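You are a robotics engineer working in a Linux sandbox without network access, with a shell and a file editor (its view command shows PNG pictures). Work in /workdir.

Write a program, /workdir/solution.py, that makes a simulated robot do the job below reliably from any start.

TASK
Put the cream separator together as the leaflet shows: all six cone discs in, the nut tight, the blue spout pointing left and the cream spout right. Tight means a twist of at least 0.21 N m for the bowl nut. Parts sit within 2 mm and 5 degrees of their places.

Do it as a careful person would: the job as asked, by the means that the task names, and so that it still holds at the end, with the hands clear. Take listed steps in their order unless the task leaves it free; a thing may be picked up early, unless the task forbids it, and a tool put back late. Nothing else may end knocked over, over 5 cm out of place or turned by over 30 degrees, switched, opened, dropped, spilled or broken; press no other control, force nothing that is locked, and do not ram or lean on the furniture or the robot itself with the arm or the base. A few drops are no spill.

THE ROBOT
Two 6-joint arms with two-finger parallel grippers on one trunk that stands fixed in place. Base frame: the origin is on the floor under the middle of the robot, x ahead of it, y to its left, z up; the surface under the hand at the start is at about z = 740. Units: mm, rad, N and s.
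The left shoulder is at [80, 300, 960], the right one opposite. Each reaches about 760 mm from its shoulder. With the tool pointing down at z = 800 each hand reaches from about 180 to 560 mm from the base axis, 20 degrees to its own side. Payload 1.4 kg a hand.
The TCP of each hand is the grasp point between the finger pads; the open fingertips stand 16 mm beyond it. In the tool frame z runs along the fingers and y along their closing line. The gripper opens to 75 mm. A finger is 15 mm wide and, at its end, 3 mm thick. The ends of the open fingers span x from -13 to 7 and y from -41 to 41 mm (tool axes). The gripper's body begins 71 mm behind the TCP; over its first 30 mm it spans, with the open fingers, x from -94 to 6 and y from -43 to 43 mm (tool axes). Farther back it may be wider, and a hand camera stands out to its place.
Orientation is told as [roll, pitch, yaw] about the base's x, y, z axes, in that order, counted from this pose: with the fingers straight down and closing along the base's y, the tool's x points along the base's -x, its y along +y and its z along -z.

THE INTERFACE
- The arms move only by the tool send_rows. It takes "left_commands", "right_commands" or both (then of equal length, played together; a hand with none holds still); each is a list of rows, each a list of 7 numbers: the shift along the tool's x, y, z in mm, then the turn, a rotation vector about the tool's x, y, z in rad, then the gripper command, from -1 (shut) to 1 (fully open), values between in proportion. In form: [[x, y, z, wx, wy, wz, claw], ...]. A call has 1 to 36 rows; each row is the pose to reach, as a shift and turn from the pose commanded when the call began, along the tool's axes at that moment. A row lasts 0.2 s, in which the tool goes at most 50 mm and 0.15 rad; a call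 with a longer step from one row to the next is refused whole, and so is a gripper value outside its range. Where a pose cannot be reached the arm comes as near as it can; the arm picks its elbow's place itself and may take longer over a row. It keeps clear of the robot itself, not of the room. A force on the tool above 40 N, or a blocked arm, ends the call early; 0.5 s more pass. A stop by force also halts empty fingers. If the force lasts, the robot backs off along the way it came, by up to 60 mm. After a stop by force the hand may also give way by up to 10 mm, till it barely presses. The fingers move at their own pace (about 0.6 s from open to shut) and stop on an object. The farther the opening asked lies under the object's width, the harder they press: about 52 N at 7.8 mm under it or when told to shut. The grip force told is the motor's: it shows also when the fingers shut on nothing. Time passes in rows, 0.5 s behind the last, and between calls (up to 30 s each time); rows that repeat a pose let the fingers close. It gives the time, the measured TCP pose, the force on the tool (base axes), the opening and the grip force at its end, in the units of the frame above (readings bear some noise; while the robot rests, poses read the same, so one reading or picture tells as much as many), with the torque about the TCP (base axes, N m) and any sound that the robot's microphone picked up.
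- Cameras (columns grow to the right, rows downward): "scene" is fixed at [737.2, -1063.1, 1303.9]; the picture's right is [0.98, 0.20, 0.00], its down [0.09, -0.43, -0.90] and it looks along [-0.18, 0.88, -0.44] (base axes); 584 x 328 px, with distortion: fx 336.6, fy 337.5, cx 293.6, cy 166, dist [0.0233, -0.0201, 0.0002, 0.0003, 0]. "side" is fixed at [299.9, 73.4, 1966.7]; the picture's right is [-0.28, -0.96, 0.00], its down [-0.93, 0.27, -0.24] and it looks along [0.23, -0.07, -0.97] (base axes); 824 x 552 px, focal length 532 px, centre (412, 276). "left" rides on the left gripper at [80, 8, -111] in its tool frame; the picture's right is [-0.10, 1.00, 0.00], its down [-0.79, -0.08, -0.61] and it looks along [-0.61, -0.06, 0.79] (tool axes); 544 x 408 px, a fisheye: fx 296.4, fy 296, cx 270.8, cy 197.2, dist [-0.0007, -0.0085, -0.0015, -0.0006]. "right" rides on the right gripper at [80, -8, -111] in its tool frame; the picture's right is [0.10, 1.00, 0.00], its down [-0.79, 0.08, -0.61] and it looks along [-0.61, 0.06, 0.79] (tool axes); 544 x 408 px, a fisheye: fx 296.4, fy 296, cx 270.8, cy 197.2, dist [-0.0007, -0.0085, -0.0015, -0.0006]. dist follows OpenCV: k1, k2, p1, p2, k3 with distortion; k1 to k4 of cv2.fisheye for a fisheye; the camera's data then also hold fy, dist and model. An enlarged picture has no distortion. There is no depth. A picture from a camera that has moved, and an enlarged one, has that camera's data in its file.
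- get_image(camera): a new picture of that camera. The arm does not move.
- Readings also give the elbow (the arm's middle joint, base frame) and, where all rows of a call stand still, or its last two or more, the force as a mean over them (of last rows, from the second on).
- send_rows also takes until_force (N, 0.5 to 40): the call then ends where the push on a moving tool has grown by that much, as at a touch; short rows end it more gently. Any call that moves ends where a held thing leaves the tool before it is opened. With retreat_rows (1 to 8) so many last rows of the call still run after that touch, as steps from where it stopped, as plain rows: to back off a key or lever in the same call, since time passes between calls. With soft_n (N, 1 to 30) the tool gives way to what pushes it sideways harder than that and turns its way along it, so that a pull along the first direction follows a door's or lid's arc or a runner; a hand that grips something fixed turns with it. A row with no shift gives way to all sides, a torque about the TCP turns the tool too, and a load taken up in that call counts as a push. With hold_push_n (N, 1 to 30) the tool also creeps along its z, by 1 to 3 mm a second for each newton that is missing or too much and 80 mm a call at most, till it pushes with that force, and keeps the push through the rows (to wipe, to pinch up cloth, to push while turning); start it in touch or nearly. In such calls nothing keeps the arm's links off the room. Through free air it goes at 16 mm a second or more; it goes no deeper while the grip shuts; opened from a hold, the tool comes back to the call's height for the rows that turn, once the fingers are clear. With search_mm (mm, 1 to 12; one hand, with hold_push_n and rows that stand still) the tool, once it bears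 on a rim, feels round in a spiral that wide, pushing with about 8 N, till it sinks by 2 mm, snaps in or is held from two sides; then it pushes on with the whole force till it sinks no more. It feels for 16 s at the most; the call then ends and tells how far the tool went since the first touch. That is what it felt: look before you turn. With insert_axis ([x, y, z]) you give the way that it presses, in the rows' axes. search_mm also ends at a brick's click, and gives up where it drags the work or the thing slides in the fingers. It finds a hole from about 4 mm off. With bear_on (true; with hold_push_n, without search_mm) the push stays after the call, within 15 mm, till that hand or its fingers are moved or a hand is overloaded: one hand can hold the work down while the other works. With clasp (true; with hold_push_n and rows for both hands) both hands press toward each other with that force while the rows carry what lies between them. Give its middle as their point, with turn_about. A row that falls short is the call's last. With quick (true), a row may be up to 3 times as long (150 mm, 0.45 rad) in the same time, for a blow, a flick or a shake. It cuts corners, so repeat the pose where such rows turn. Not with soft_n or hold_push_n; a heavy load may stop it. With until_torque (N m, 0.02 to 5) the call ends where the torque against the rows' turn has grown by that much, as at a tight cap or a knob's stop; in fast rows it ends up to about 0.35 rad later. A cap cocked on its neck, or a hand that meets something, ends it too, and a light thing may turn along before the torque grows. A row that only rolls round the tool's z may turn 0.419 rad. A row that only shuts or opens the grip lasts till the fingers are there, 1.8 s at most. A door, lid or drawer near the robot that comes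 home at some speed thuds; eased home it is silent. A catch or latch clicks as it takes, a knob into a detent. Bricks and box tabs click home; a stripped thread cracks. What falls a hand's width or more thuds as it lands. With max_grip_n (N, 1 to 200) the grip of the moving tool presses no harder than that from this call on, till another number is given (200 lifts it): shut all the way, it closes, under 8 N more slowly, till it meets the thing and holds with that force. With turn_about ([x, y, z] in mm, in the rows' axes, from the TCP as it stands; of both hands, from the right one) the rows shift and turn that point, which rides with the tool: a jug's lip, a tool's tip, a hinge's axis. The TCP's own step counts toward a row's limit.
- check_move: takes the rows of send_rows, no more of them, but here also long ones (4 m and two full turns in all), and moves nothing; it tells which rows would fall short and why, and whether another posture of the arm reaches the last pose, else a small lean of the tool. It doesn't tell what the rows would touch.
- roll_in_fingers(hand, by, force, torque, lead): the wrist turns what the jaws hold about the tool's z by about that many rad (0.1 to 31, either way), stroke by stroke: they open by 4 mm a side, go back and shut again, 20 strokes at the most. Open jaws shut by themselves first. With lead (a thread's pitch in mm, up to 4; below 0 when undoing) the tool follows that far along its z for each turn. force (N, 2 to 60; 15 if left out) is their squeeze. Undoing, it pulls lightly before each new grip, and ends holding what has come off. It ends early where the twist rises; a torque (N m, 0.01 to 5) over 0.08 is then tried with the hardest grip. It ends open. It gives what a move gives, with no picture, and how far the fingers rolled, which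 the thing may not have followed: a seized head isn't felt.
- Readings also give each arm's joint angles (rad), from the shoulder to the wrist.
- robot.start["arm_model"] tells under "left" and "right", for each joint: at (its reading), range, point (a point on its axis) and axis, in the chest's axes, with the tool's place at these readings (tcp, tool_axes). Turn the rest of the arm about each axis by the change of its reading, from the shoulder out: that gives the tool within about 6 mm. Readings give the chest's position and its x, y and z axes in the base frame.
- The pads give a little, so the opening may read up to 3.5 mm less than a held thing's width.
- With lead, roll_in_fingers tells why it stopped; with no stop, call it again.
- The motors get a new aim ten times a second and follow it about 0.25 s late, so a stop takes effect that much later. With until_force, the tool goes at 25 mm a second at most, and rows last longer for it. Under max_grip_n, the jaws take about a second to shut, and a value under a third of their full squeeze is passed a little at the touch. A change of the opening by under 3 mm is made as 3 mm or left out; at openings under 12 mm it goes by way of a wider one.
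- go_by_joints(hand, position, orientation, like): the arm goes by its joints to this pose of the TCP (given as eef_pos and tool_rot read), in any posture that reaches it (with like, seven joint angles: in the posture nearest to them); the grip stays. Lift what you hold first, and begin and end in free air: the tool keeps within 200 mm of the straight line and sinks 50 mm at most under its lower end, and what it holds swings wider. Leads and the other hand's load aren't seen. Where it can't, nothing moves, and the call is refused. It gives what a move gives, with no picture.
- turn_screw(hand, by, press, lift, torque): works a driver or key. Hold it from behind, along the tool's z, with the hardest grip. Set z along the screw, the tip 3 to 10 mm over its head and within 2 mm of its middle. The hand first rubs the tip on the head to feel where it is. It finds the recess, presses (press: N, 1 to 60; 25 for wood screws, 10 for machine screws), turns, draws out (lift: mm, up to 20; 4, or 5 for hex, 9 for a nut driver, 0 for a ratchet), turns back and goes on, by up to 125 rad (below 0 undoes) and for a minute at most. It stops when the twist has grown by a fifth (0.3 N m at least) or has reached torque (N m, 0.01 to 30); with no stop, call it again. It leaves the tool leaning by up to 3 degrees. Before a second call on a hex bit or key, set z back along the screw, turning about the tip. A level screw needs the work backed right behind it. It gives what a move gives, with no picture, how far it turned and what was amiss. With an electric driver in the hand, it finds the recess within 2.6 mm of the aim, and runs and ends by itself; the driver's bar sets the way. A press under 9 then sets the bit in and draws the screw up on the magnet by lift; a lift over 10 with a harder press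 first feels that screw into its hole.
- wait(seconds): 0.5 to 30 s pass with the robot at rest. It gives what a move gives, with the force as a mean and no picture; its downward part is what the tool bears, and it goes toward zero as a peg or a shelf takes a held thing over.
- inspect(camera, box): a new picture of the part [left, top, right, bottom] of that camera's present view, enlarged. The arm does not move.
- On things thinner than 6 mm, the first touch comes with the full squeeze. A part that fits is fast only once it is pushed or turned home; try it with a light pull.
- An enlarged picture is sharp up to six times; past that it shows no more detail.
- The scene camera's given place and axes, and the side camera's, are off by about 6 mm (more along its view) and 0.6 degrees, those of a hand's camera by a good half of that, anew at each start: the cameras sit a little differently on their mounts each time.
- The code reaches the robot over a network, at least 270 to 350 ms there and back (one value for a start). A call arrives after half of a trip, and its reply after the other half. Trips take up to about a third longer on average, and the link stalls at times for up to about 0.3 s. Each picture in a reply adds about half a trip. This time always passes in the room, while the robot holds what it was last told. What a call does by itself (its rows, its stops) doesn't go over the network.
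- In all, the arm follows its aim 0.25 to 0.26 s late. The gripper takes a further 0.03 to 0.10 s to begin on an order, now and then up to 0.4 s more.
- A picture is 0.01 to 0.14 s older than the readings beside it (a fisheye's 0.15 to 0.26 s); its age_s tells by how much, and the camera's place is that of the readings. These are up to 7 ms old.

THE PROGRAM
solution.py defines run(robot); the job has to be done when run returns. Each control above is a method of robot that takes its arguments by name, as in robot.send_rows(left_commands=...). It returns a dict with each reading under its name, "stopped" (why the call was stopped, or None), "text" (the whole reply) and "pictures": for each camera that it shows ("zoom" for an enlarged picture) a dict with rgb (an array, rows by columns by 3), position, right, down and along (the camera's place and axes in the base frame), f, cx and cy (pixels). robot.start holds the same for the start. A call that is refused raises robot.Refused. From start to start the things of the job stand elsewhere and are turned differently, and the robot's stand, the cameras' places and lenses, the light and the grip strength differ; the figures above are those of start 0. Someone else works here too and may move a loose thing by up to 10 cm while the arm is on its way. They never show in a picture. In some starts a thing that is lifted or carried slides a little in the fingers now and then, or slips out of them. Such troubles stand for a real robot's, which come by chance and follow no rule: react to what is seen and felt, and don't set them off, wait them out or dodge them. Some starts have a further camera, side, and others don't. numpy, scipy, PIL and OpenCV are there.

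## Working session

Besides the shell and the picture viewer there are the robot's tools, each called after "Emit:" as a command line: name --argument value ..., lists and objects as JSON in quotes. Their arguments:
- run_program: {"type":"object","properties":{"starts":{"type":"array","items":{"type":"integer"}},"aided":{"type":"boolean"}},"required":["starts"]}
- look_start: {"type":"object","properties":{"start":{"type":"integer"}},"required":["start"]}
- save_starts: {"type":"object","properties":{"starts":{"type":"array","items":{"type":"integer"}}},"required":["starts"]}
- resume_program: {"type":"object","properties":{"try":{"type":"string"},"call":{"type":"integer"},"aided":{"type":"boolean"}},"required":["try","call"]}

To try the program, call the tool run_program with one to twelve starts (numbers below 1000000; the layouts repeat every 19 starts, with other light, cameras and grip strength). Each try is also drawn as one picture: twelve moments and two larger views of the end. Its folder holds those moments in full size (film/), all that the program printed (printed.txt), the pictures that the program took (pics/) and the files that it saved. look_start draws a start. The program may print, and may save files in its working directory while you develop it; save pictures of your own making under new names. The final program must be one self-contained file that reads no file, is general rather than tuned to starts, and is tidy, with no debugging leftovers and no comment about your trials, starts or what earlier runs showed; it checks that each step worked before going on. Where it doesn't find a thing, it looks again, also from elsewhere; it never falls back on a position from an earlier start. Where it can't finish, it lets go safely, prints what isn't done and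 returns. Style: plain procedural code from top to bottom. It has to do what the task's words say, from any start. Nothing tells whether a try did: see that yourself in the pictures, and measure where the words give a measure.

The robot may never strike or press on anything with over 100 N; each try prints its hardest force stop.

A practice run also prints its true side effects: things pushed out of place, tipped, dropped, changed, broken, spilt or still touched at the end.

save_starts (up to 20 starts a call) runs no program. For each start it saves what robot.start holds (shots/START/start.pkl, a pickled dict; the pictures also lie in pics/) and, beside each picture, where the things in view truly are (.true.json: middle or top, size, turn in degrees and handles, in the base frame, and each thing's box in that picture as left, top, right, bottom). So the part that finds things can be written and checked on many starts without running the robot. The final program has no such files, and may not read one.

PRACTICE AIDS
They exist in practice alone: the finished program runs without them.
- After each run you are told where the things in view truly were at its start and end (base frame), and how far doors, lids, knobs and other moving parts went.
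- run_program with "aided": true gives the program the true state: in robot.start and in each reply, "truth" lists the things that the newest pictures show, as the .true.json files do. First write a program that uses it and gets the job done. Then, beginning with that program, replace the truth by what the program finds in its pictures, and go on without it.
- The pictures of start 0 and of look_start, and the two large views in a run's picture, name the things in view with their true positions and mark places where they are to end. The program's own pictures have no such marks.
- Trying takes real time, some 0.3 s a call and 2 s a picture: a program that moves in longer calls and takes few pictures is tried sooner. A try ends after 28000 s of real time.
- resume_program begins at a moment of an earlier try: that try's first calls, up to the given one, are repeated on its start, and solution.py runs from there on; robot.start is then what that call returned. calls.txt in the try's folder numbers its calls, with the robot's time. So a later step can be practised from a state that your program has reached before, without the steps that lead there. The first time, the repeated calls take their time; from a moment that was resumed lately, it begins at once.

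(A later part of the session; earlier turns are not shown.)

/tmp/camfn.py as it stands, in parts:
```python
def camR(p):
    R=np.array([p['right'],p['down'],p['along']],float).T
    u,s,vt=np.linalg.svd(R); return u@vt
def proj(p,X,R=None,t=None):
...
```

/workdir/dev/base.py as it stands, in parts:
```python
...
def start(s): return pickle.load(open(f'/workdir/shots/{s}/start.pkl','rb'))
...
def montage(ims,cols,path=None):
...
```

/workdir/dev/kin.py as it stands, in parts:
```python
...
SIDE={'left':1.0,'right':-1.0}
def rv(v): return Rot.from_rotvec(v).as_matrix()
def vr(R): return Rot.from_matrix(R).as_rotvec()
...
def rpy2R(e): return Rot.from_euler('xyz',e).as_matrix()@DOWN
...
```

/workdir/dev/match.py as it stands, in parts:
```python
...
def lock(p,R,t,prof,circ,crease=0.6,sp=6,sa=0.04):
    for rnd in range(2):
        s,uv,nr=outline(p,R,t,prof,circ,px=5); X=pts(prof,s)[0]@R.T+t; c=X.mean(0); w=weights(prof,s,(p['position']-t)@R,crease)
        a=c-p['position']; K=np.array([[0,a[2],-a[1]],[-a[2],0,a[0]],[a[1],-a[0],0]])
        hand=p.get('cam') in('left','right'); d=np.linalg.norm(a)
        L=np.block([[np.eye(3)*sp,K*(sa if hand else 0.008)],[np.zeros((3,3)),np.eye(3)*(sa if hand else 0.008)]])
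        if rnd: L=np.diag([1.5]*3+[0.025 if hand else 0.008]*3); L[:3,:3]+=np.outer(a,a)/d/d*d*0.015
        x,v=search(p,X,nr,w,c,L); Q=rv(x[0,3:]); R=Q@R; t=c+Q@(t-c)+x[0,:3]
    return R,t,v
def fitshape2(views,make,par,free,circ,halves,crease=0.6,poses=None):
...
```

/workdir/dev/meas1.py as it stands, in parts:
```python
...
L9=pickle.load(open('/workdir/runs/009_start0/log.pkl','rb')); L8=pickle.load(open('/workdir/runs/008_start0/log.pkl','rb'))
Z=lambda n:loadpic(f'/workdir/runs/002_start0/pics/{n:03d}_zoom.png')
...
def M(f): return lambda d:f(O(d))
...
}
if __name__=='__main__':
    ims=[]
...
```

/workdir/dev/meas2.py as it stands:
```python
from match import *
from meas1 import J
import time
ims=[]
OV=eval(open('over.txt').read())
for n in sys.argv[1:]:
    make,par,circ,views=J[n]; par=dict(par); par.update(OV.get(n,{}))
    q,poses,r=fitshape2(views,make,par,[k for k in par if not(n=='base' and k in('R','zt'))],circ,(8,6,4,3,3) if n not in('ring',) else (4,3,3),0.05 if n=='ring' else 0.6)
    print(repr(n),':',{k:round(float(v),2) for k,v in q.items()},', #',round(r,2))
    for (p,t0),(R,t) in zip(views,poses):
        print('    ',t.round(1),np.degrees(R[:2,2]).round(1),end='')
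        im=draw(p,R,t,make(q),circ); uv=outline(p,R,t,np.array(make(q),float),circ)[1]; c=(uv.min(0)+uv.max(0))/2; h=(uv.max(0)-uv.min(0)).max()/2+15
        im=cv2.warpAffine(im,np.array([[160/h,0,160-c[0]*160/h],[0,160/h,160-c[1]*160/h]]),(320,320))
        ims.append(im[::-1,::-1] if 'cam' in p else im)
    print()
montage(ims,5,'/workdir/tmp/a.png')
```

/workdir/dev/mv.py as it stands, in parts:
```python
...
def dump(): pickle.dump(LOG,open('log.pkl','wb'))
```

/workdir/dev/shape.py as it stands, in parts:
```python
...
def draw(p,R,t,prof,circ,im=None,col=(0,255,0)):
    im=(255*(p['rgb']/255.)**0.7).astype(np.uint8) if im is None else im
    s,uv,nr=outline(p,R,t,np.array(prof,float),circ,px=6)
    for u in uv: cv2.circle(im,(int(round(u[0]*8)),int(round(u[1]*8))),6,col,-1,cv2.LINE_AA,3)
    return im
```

View /workdir/tmp/a.png

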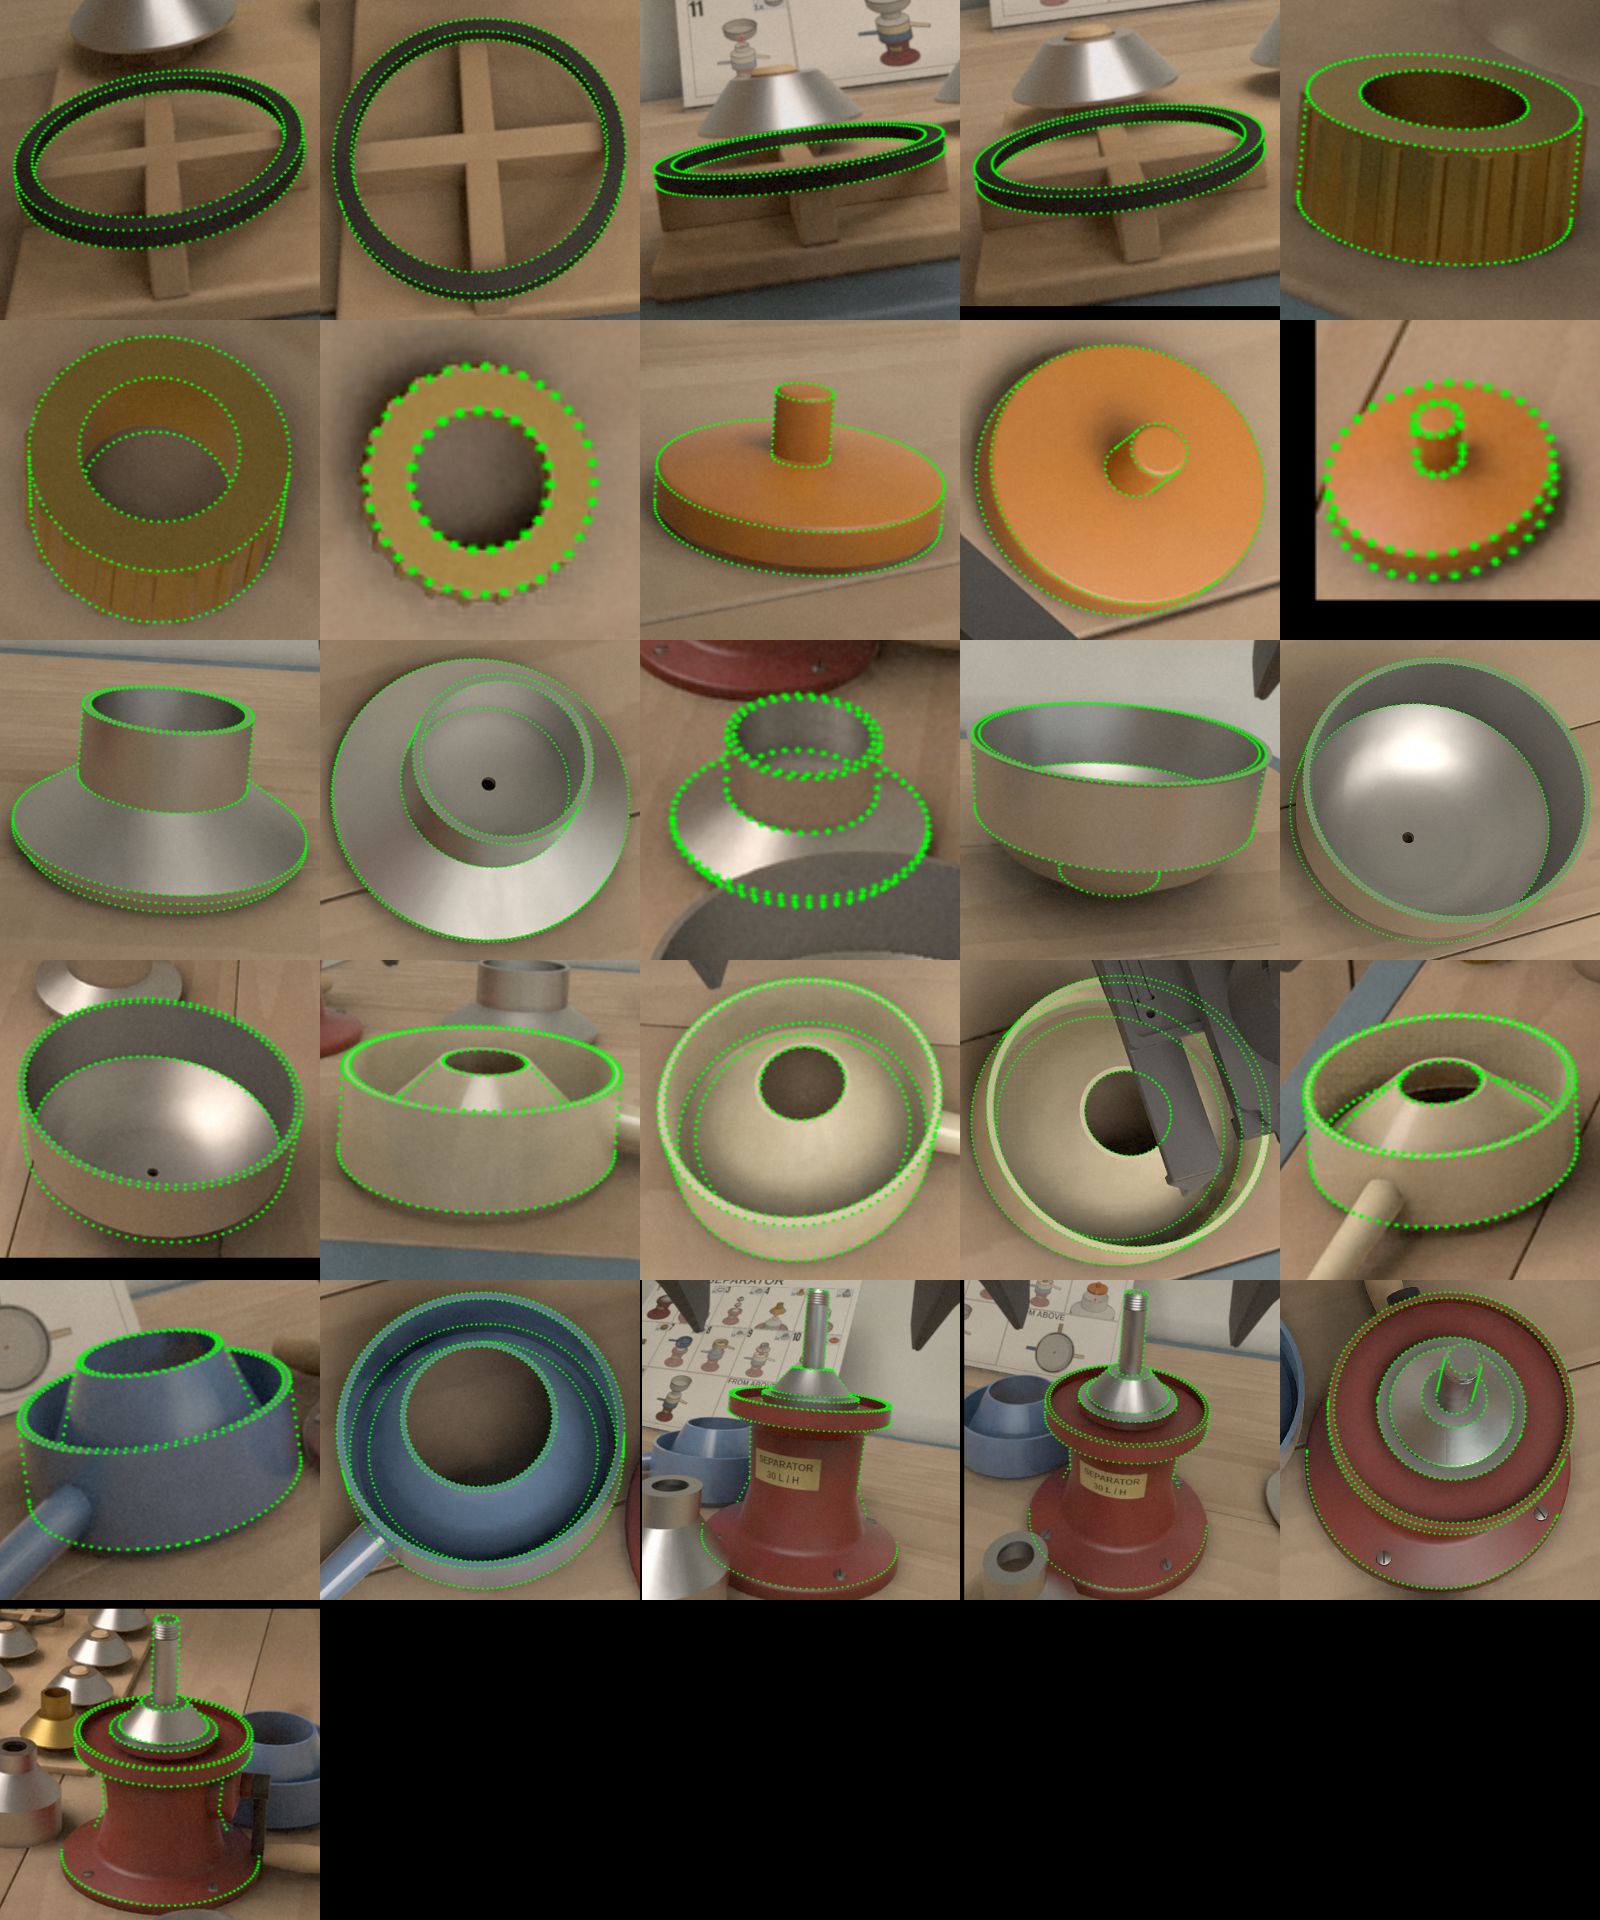

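```bash
cd /workdir/dev; cat > meas3.py <<'E'
from match import *
from meas1 import *
mk=M(lambda p:[(0,0),(p.rf,p.z0),(p.rf,p.zf),(p.r1,p.z1),(p.r2,p.z2),(p.r4,p.z4),(p.r3,p.z3),(p.R,p.z3),(p.R,p.zt),(p.Ri,p.zt),(p.Ri,p.zi),(p.rb,p.zi),(p.rb,p.za),(p.rb,p.zb),(p.rc,p.zb),(p.rc,p.zc),(p.rd,p.zd),(p.rs,p.zd),(p.rs,p.zs),(p.rp,p.zp),(0,p.zp)])
par=dict(z0=0,rf=71,zf=7,r1=50,z1=14,r2=43,z2=30,r4=41,z4=60,r3=42,z3=92,R=61.5,zt=104,Ri=58.5,zi=98,za=104,rb=37,zb=106,rc=31,zc=108.6,rd=16,zd=126,rs=9,zs=184,rp=7.4,zp=187)
circ=[1,7,8,9,12,13,14,15,16,17,19]
B=[597,-104,740]
views=[(L9[19],B),(L9[21],B),(Z(8),B),(Z(17),B),(L8[18],B),(L8[20],B),(L8[22],B)]
views=views[:6]
q,poses,r=fitshape2(views,mk,par,[k for k in par if k not in('R','zt','zi')],circ,(8,6,4,3,3))
print({k:round(float(v),2) for k,v in q.items()},r)
for R,t in poses: print(t.round(1),np.degrees(R[:2,2]).round(1))
pickle.dump((q,poses),open('/tmp/basefit.pkl','wb'))
def rectify(p,R,t,x0,x1,z0,z1,k,az=None,grid=10):
    eye=(p['position']-t)@R; a=np.arctan2(eye[1],eye[0])+np.pi/2 if az is None else az
    xs=np.arange(x0,x1,1/k); zs=np.arange(z1,z0,-1/k); X,Zz=np.meshgrid(xs,zs)
    uv=proj(p,np.stack([X*np.cos(a),X*np.sin(a),Zz],-1)@R.T+t).astype(np.float32)
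    im=cv2.remap((255*(p['rgb']/255.)**0.6).astype(np.uint8),uv[...,0],uv[...,1],cv2.INTER_CUBIC)
    for x in range(int(np.ceil(x0/grid))*grid,x1,grid):
        for z in range(int(np.ceil(z0/grid))*grid,z1,grid): cv2.circle(im,(int((x-x0)*k),int((z1-z)*k)),1,(0,255,0),-1)
        cv2.putText(im,str(x),(int((x-x0)*k)-8,10),0,0.3,(0,255,255))
    for z in range(int(np.ceil(z0/grid))*grid,z1,grid): cv2.putText(im,str(z),(0,int((z1-z)*k)+3),0,0.3,(0,255,255))
    return im
if __name__=='__main__':
    ims=[draw(views[i][0],*poses[i],mk(q),circ)[::-1,::-1] for i in (0,5)]
    ims+=[rectify(views[3][0],*poses[3],-80,150,-10,130,3,az=0),rectify(views[0][0],*poses[0],-90,90,-20,110,4)]
    montage(ims,2,'/workdir/tmp/a.png')
E
python3 meas3.py; cat > over.txt <<'E'
{'cream':dict(rs=56,s=6,H=42,ri=58.5,fl=9,rb=50.6,rt=21,T=42,rh=18.7),'milk':dict(rs=56,s=6,H=42,ri=58.5,fl=9,rb=50.3,rt=33,rh=31)}
E
cp ../tmp/a.png ../tmp/b.png; python3 meas2.py cream milk
```

```text
{'z0': -1.75, 'rf': 71.86, 'zf': 6.99, 'r1': 46.22, 'z1': 13.38, 'r2': 40.69, 'z2': 36.14, 'r4': 41.0, 'z4': 47.28, 'r3': 44.56, 'z3': 91.95, 'R': 61.5, 'zt': 104.0, 'Ri': 58.46, 'zi': 98.0, 'za': 106.07, 'rb': 37.08, 'zb': 106.07, 'rc': 30.93, 'zc': 108.56, 'rd': 15.94, 'zd': 126.12, 'rs': 8.83, 'zs': 183.91, 'rp': 7.35, 'zp': 187.19} 0.16514187926420398
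[597.7 -91.3 745.2] [-0.6 -0.2]
[593.5 -89.1 741.2] [ 0.6 -0.9]
[ 592.6 -103.7  737.6] [0. 0.]
[ 588.3 -104.5  725.6] [0.1 1. ]
[596.3 -92.1 745. ] [-0.4 -0.9]
[596.3 -94.7 745. ] [-0.5 -0.5]
'cream' : {'rs': 61.61, 's': 0.08, 'H': 36.11, 'ri': 58.44, 'fl': 3.63, 'rb': 51.3, 'rt': 21.06, 'T': 36.22, 'rh': 18.76} , # 0.16
     [ 440.7 -268.6  748.2] [-0.3 -0.1]     [ 441.4 -268.7  745.5] [-0.1 -1.9]     [ 437.7 -279.7  741.6] [0.  0.1]     [ 434.  -280.7  732.6] [0.2 0.9]
'milk' : {'rs': 56.85, 's': 5.72, 'H': 41.88, 'ri': 58.47, 'fl': 8.63, 'rb': 50.36, 'rt': 32.99, 'rh': 30.85} , # 0.12
     [654.3  23.3 725.3] [3.4 1.8]     [660.2  16.1 735.6] [-0.   0.1]
```

View /workdir/tmp/b.png

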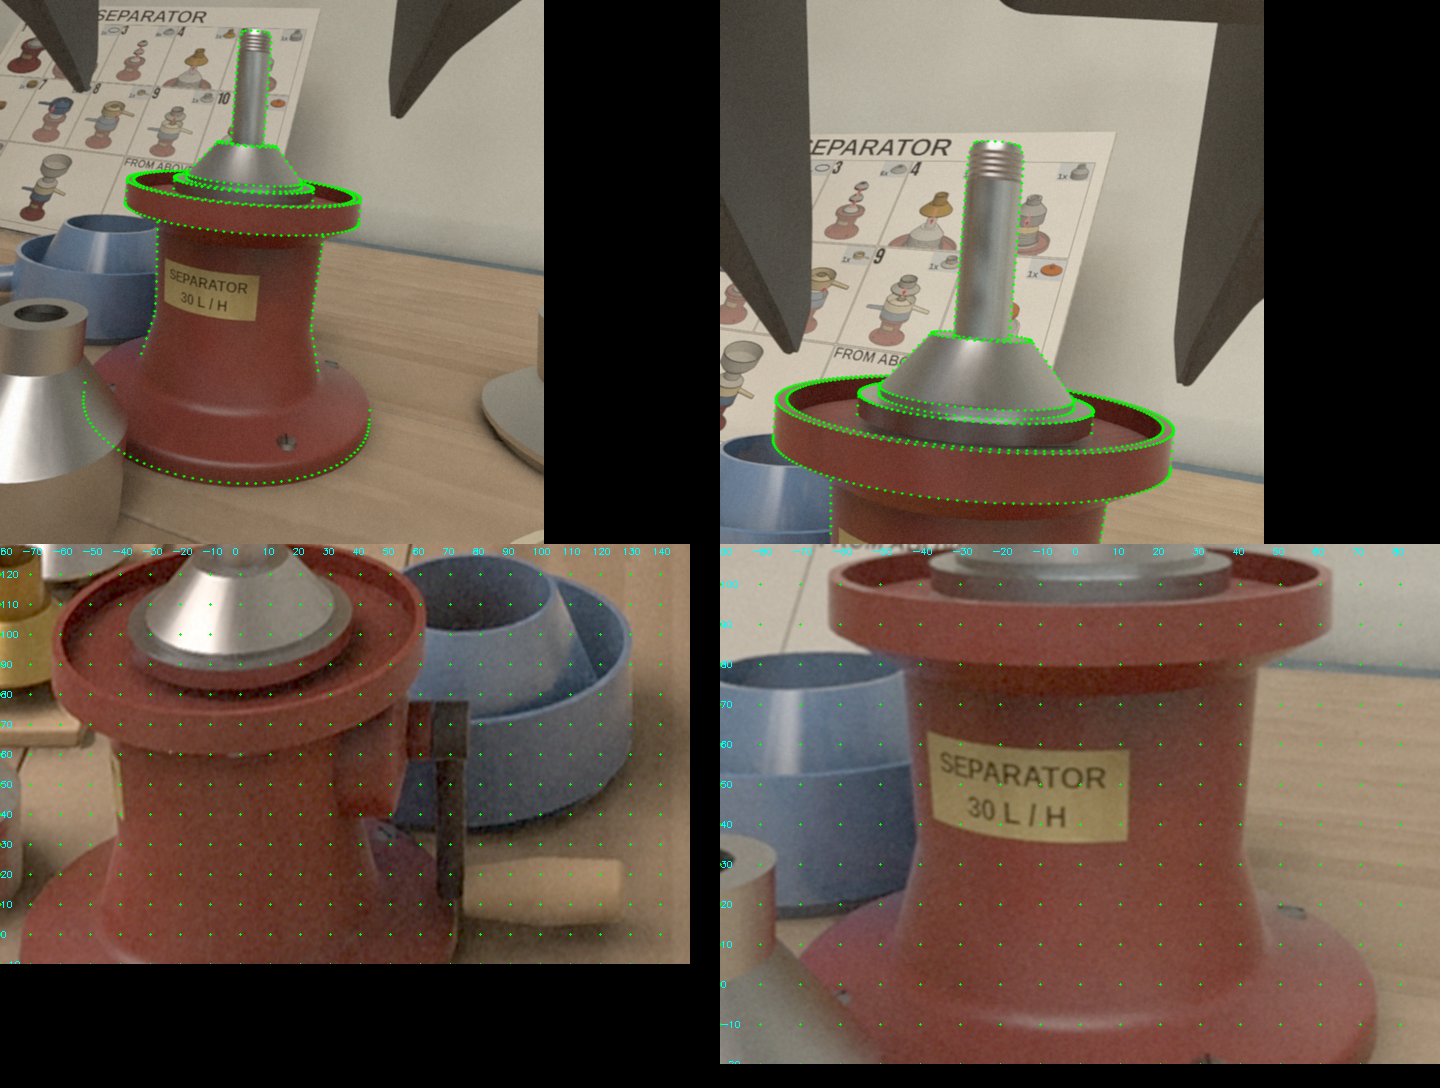

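```bash
cd /workdir/dev; cat > /tmp/a.py <<'E'
import sys; sys.path.insert(0,'/workdir/dev')
from match import *
M={h:[] for h in SIDE}
for s in STARTS:
    st=start(s)
    for h in SIDE:
        R=rpy2R(st[h+'_tool_rot']); p=st['pictures'][h]
        M[h].append(np.r_[R.T@(p['position']-st[h+'_eef_pos']),vr(R.T@camR(p)),p['f'],p['cx'],p['cy']])
np.set_printoptions(precision=4,suppress=True,linewidth=150)
for h in SIDE: print(h,np.mean(M[h],0),np.std(M[h],0))
L8=pickle.load(open('/workdir/runs/008_start0/log.pkl','rb'))
def tcam(p,h):
    m=np.mean(M[h],0); q=dict(p); q['position']=m[:3]; R=rv(m[3:6]); q['right'],q['down'],q['along']=R.T; return q
def rect(p,y,k=6):
    X,Zz=np.meshgrid(np.arange(-50,20,1/k),np.arange(-60,25,1/k))
    uv=proj(p,np.stack([X,X*0+y,Zz],-1)).astype(np.float32)
    im=cv2.remap((255*(p['rgb']/255.)**0.5).astype(np.uint8),uv[...,0],uv[...,1],cv2.INTER_CUBIC)
    for x in range(-50,20,10):
        for z in range(-60,25,10): cv2.circle(im,((x+50)*k,(z+60)*k),1 if x or z else 3,(255,0,0),-1)
    return im
p=tcam(L8[5],'right')
ims=[rect(p,37.45),rect(p,-37.45)]
p=L8[11]; st=p['state']['right']
X,Zz=np.meshgrid(np.arange(-110,30,1/3),np.arange(-140,30,1/3))
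def side(p,x0,x1,z0,z1,k,y=0):
    st=p['state']['right']; X,Zz=np.meshgrid(np.arange(x0,x1,1/k),np.arange(z0,z1,1/k))
    uv=proj(p,np.stack([X,X*0+y,Zz],-1)@st['R'].T+st['p']).astype(np.float32)
    im=cv2.remap((255*(p['rgb']/255.)**0.6).astype(np.uint8),uv[...,0],uv[...,1],cv2.INTER_CUBIC)
    for x in range(x0,x1,20):
        for z in range(z0,z1,20): cv2.circle(im,(int((x-x0)*k),int((z-z0)*k)),1 if x or z else 3,(255,0,0),-1)
    return im
ims.append(side(L8[2],-140,120,-280,40,1.6))
montage(ims,3,'/workdir/tmp/a.png')
E
python3 /tmp/a.py
```

```text
left [  80.6168    7.9492 -110.6665   -0.4965   -0.5475    1.6015  296.4     270.8     197.2   ] [1.0536 1.098  0.1915 0.0012 0.0013 0.0012 0.     0.     0.    ]
right [  80.5433   -7.7844 -110.7511   -0.5336   -0.4839    1.4152  296.4     270.8     197.2   ] [0.6241 0.6273 0.2315 0.0012 0.0012 0.0011 0.     0.     0.    ]
```

View /workdir/tmp/a.png

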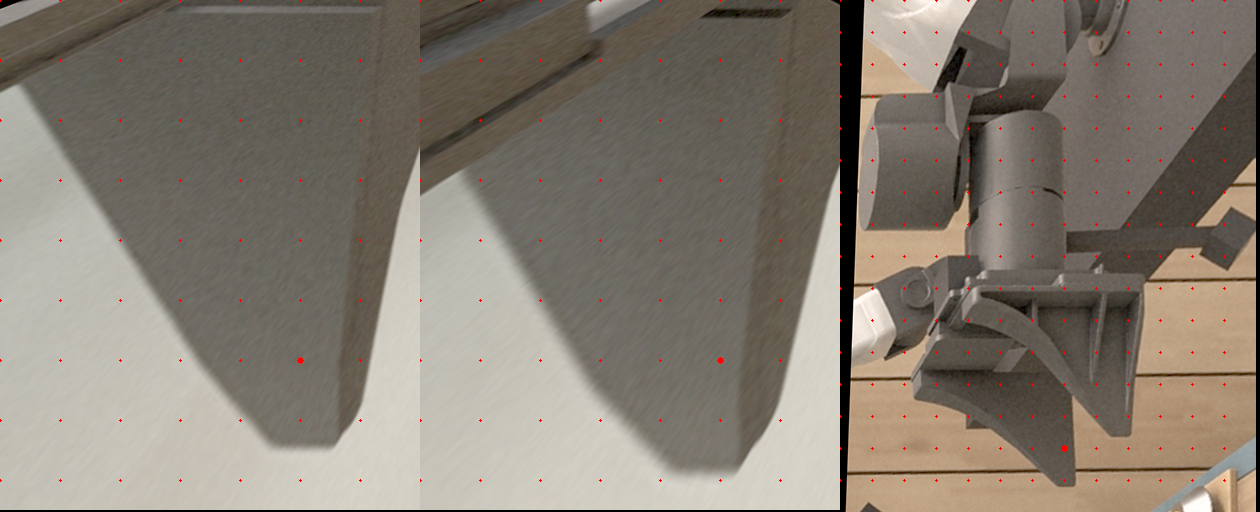

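```bash
cd /workdir; ls; ls dev dev/tmp runs; wc -l dev/*.py; cat dev/base.py dev/kin.py
```

```text
dev
pics
runs
shots
solution.py
start0
tmp
dev:
base.py
kin.py
match.py
meas1.py
meas2.py
meas3.py
mk.sh
mv.py
over.txt
shape.py
t1.py
t2.py

runs:
002_start0
004_start17
007_start0
008_start0
009_start0
   56 dev/base.py
   33 dev/kin.py
   89 dev/match.py
   31 dev/meas1.py
   16 dev/meas2.py
   26 dev/meas3.py
   21 dev/mv.py
   98 dev/shape.py
   29 dev/t1.py
   29 dev/t2.py
  428 total
import pickle, json, glob, os, numpy as np, cv2
from PIL import Image
def loadpic(path):
    p=json.load(open(path.replace('.png','.json')))
    for k in ('position','right','down','along','dist'):
        if k in p: p[k]=np.array(p[k],float)
    p['rgb']=np.array(Image.open(path).convert('RGB'))
    return p
def start(s): return pickle.load(open(f'/workdir/shots/{s}/start.pkl','rb'))
def truth(s):
    seen={}
    for f in glob.glob(f'/workdir/shots/{s}/pics/*.true.json'):
        for t in json.load(open(f))['things']: seen[(t['name'],tuple(t['centre']))]=t
    return list(seen.values())
STARTS=sorted(int(x) for x in os.listdir('/workdir/shots'))
def camR(p):
    R=np.array([p['right'],p['down'],p['along']],float).T
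    u,s,vt=np.linalg.svd(R); return u@vt
def proj(p,X,R=None,t=None):
    R=camR(p) if R is None else R; t=p['position'] if t is None else t
    c=(np.asarray(X,float)-t)@R
    fy=p.get('fy',p['f']); m=p.get('model')
    if m=='fisheye':
        r=np.hypot(c[...,0],c[...,1])+1e-12; th=np.arctan2(r,c[...,2]); k=p['dist']; t2=th*th
        s=th*(1+t2*(k[0]+t2*(k[1]+t2*(k[2]+t2*k[3]))))/r; x=c[...,0]*s; y=c[...,1]*s
    else:
        x=c[...,0]/c[...,2]; y=c[...,1]/c[...,2]
        if m=='radial':
            k1,k2,p1,p2,k3=p['dist']; r2=x*x+y*y; g=1+r2*(k1+r2*(k2+r2*k3))
            x,y=x*g+2*p1*x*y+p2*(r2+2*x*x), y*g+p1*(r2+2*y*y)+2*p2*x*y
    return np.stack([p['f']*x+p['cx'],fy*y+p['cy']],-1)
def ray(p,uv):
    uv=np.asarray(uv,float); x=(uv[...,0]-p['cx'])/p['f']; y=(uv[...,1]-p['cy'])/p.get('fy',p['f']); m=p.get('model')
    if m=='fisheye':
        d=np.hypot(x,y)+1e-12; th=d.copy(); k=p['dist']
        for _ in range(8):
            t2=th*th; th=d/(1+t2*(k[0]+t2*(k[1]+t2*(k[2]+t2*k[3]))))
        c=np.stack([x/d*np.sin(th),y/d*np.sin(th),np.cos(th)],-1)
    else:
        if m=='radial':
            k1,k2,p1,p2,k3=p['dist']; x0,y0=x,y
            for _ in range(8):
                r2=x*x+y*y; g=1+r2*(k1+r2*(k2+r2*k3))
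                x,y=(x0-2*p1*x*y-p2*(r2+2*x*x))/g,(y0-p1*(r2+2*y*y)-2*p2*x*y)/g
        c=np.stack([x,y,np.ones_like(x)],-1); c/=np.linalg.norm(c,axis=-1,keepdims=True)
    return c@camR(p).T
def onz(p,uv,z):
    d=ray(p,uv); return p['position']+d*((z-p['position'][2])/d[...,2])[...,None]
def montage(ims,cols,path=None):
    ims=list(ims)
    h=max(i.shape[0] for i in ims); w=max(i.shape[1] for i in ims)
    ims=[np.pad(i,((0,h-i.shape[0]),(0,w-i.shape[1]),(0,0))) for i in ims]
    while len(ims)%cols: ims.append(ims[0]*0)
    m=np.vstack([np.hstack(ims[i:i+cols]) for i in range(0,len(ims),cols)])
    if path: Image.fromarray(m).save(path)
    return m
import numpy as np
from scipy.spatial.transform import Rotation as Rot
SIDE={'left':1.0,'right':-1.0}
def rv(v): return Rot.from_rotvec(v).as_matrix()
def vr(R): return Rot.from_matrix(R).as_rotvec()
def Rx(a): c,s=np.cos(a),np.sin(a); return np.array([[1,0,0],[0,c,-s],[0,s,c]])
def Ry(a): c,s=np.cos(a),np.sin(a); return np.array([[c,0,s],[0,1,0],[-s,0,c]])
def Rz(a): c,s=np.cos(a),np.sin(a); return np.array([[c,-s,0],[s,c,0],[0,0,1]])
DOWN=np.diag([-1.,1,-1])
def tool(tilt,heading,roll=0.0):
    return Rz(heading)@Ry(-tilt)@DOWN@Rz(roll)
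def rpy2R(e): return Rot.from_euler('xyz',e).as_matrix()@DOWN
def R2rpy(R): return Rot.from_matrix(R@DOWN).as_euler('xyz')
L1=264.0; L2=np.hypot(60,245); A2=np.arctan2(-60,245)
def fk6(hand,j):
    """j: heading, shoulder, elbow, pitch, yaw, roll"""
    H=Rz(j[0]); p=np.array([60,300*SIDE[hand],960.])+H@[20,0,0]
    p=p+H@Ry(j[1])@[0,0,264]; p=p+H@Ry(j[1]+j[2])@[-60,0,245]
    R=H@Ry(j[1]+j[2]+j[3]); p=p+R@[0,0,74]; R=R@Rx(j[4])@Rz(j[5])
    return p+R@[44,0,166.3],R
def q2j(hand,q):
    s=-SIDE[hand]; return np.array([s*q[0],q[1],q[3],q[4],s*(q[5]-np.pi/2),s*q[6]])
def ik6(hand,p,R):
    W=p-R@[44,0,166.3]; d=W-[60,300*SIDE[hand],960]; h=np.arctan2(d[1],d[0]); M=Rz(-h)@R
    a=-np.arcsin(np.clip(M[1,2],-1,1)); ph=np.arctan2(M[0,2],M[2,2])%(2*np.pi); b=np.arctan2(M[1,0],M[1,1])
    u=np.hypot(d[0],d[1])-20-74*np.sin(ph); w=d[2]-74*np.cos(ph); D=np.hypot(u,w)
    c=(D*D-L1*L1-L2*L2)/(2*L1*L2); e=np.arccos(np.clip(c,-1,1))
    j1=np.arctan2(u,w)-np.arctan2(L2*np.sin(e),L1+L2*np.cos(e)); j2=e-A2
    j=np.array([h,j1,j2,ph-j1-j2,a,b])
    return j,L1+L2-D
LO=np.array([-2.5,-1.53,0.04,-1.53,-1.53,-2.05]); HI=np.array([2.5,2.05,3.05,1.53,1.53,2.05])
def reach(hand,p,R,m=6,jm=0.06):
    j,s=ik6(hand,p,R); return s>m and np.all(j>LO+jm) and np.all(j<HI-jm)ls: cannot access 'dev/tmp': No such file or directory
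```

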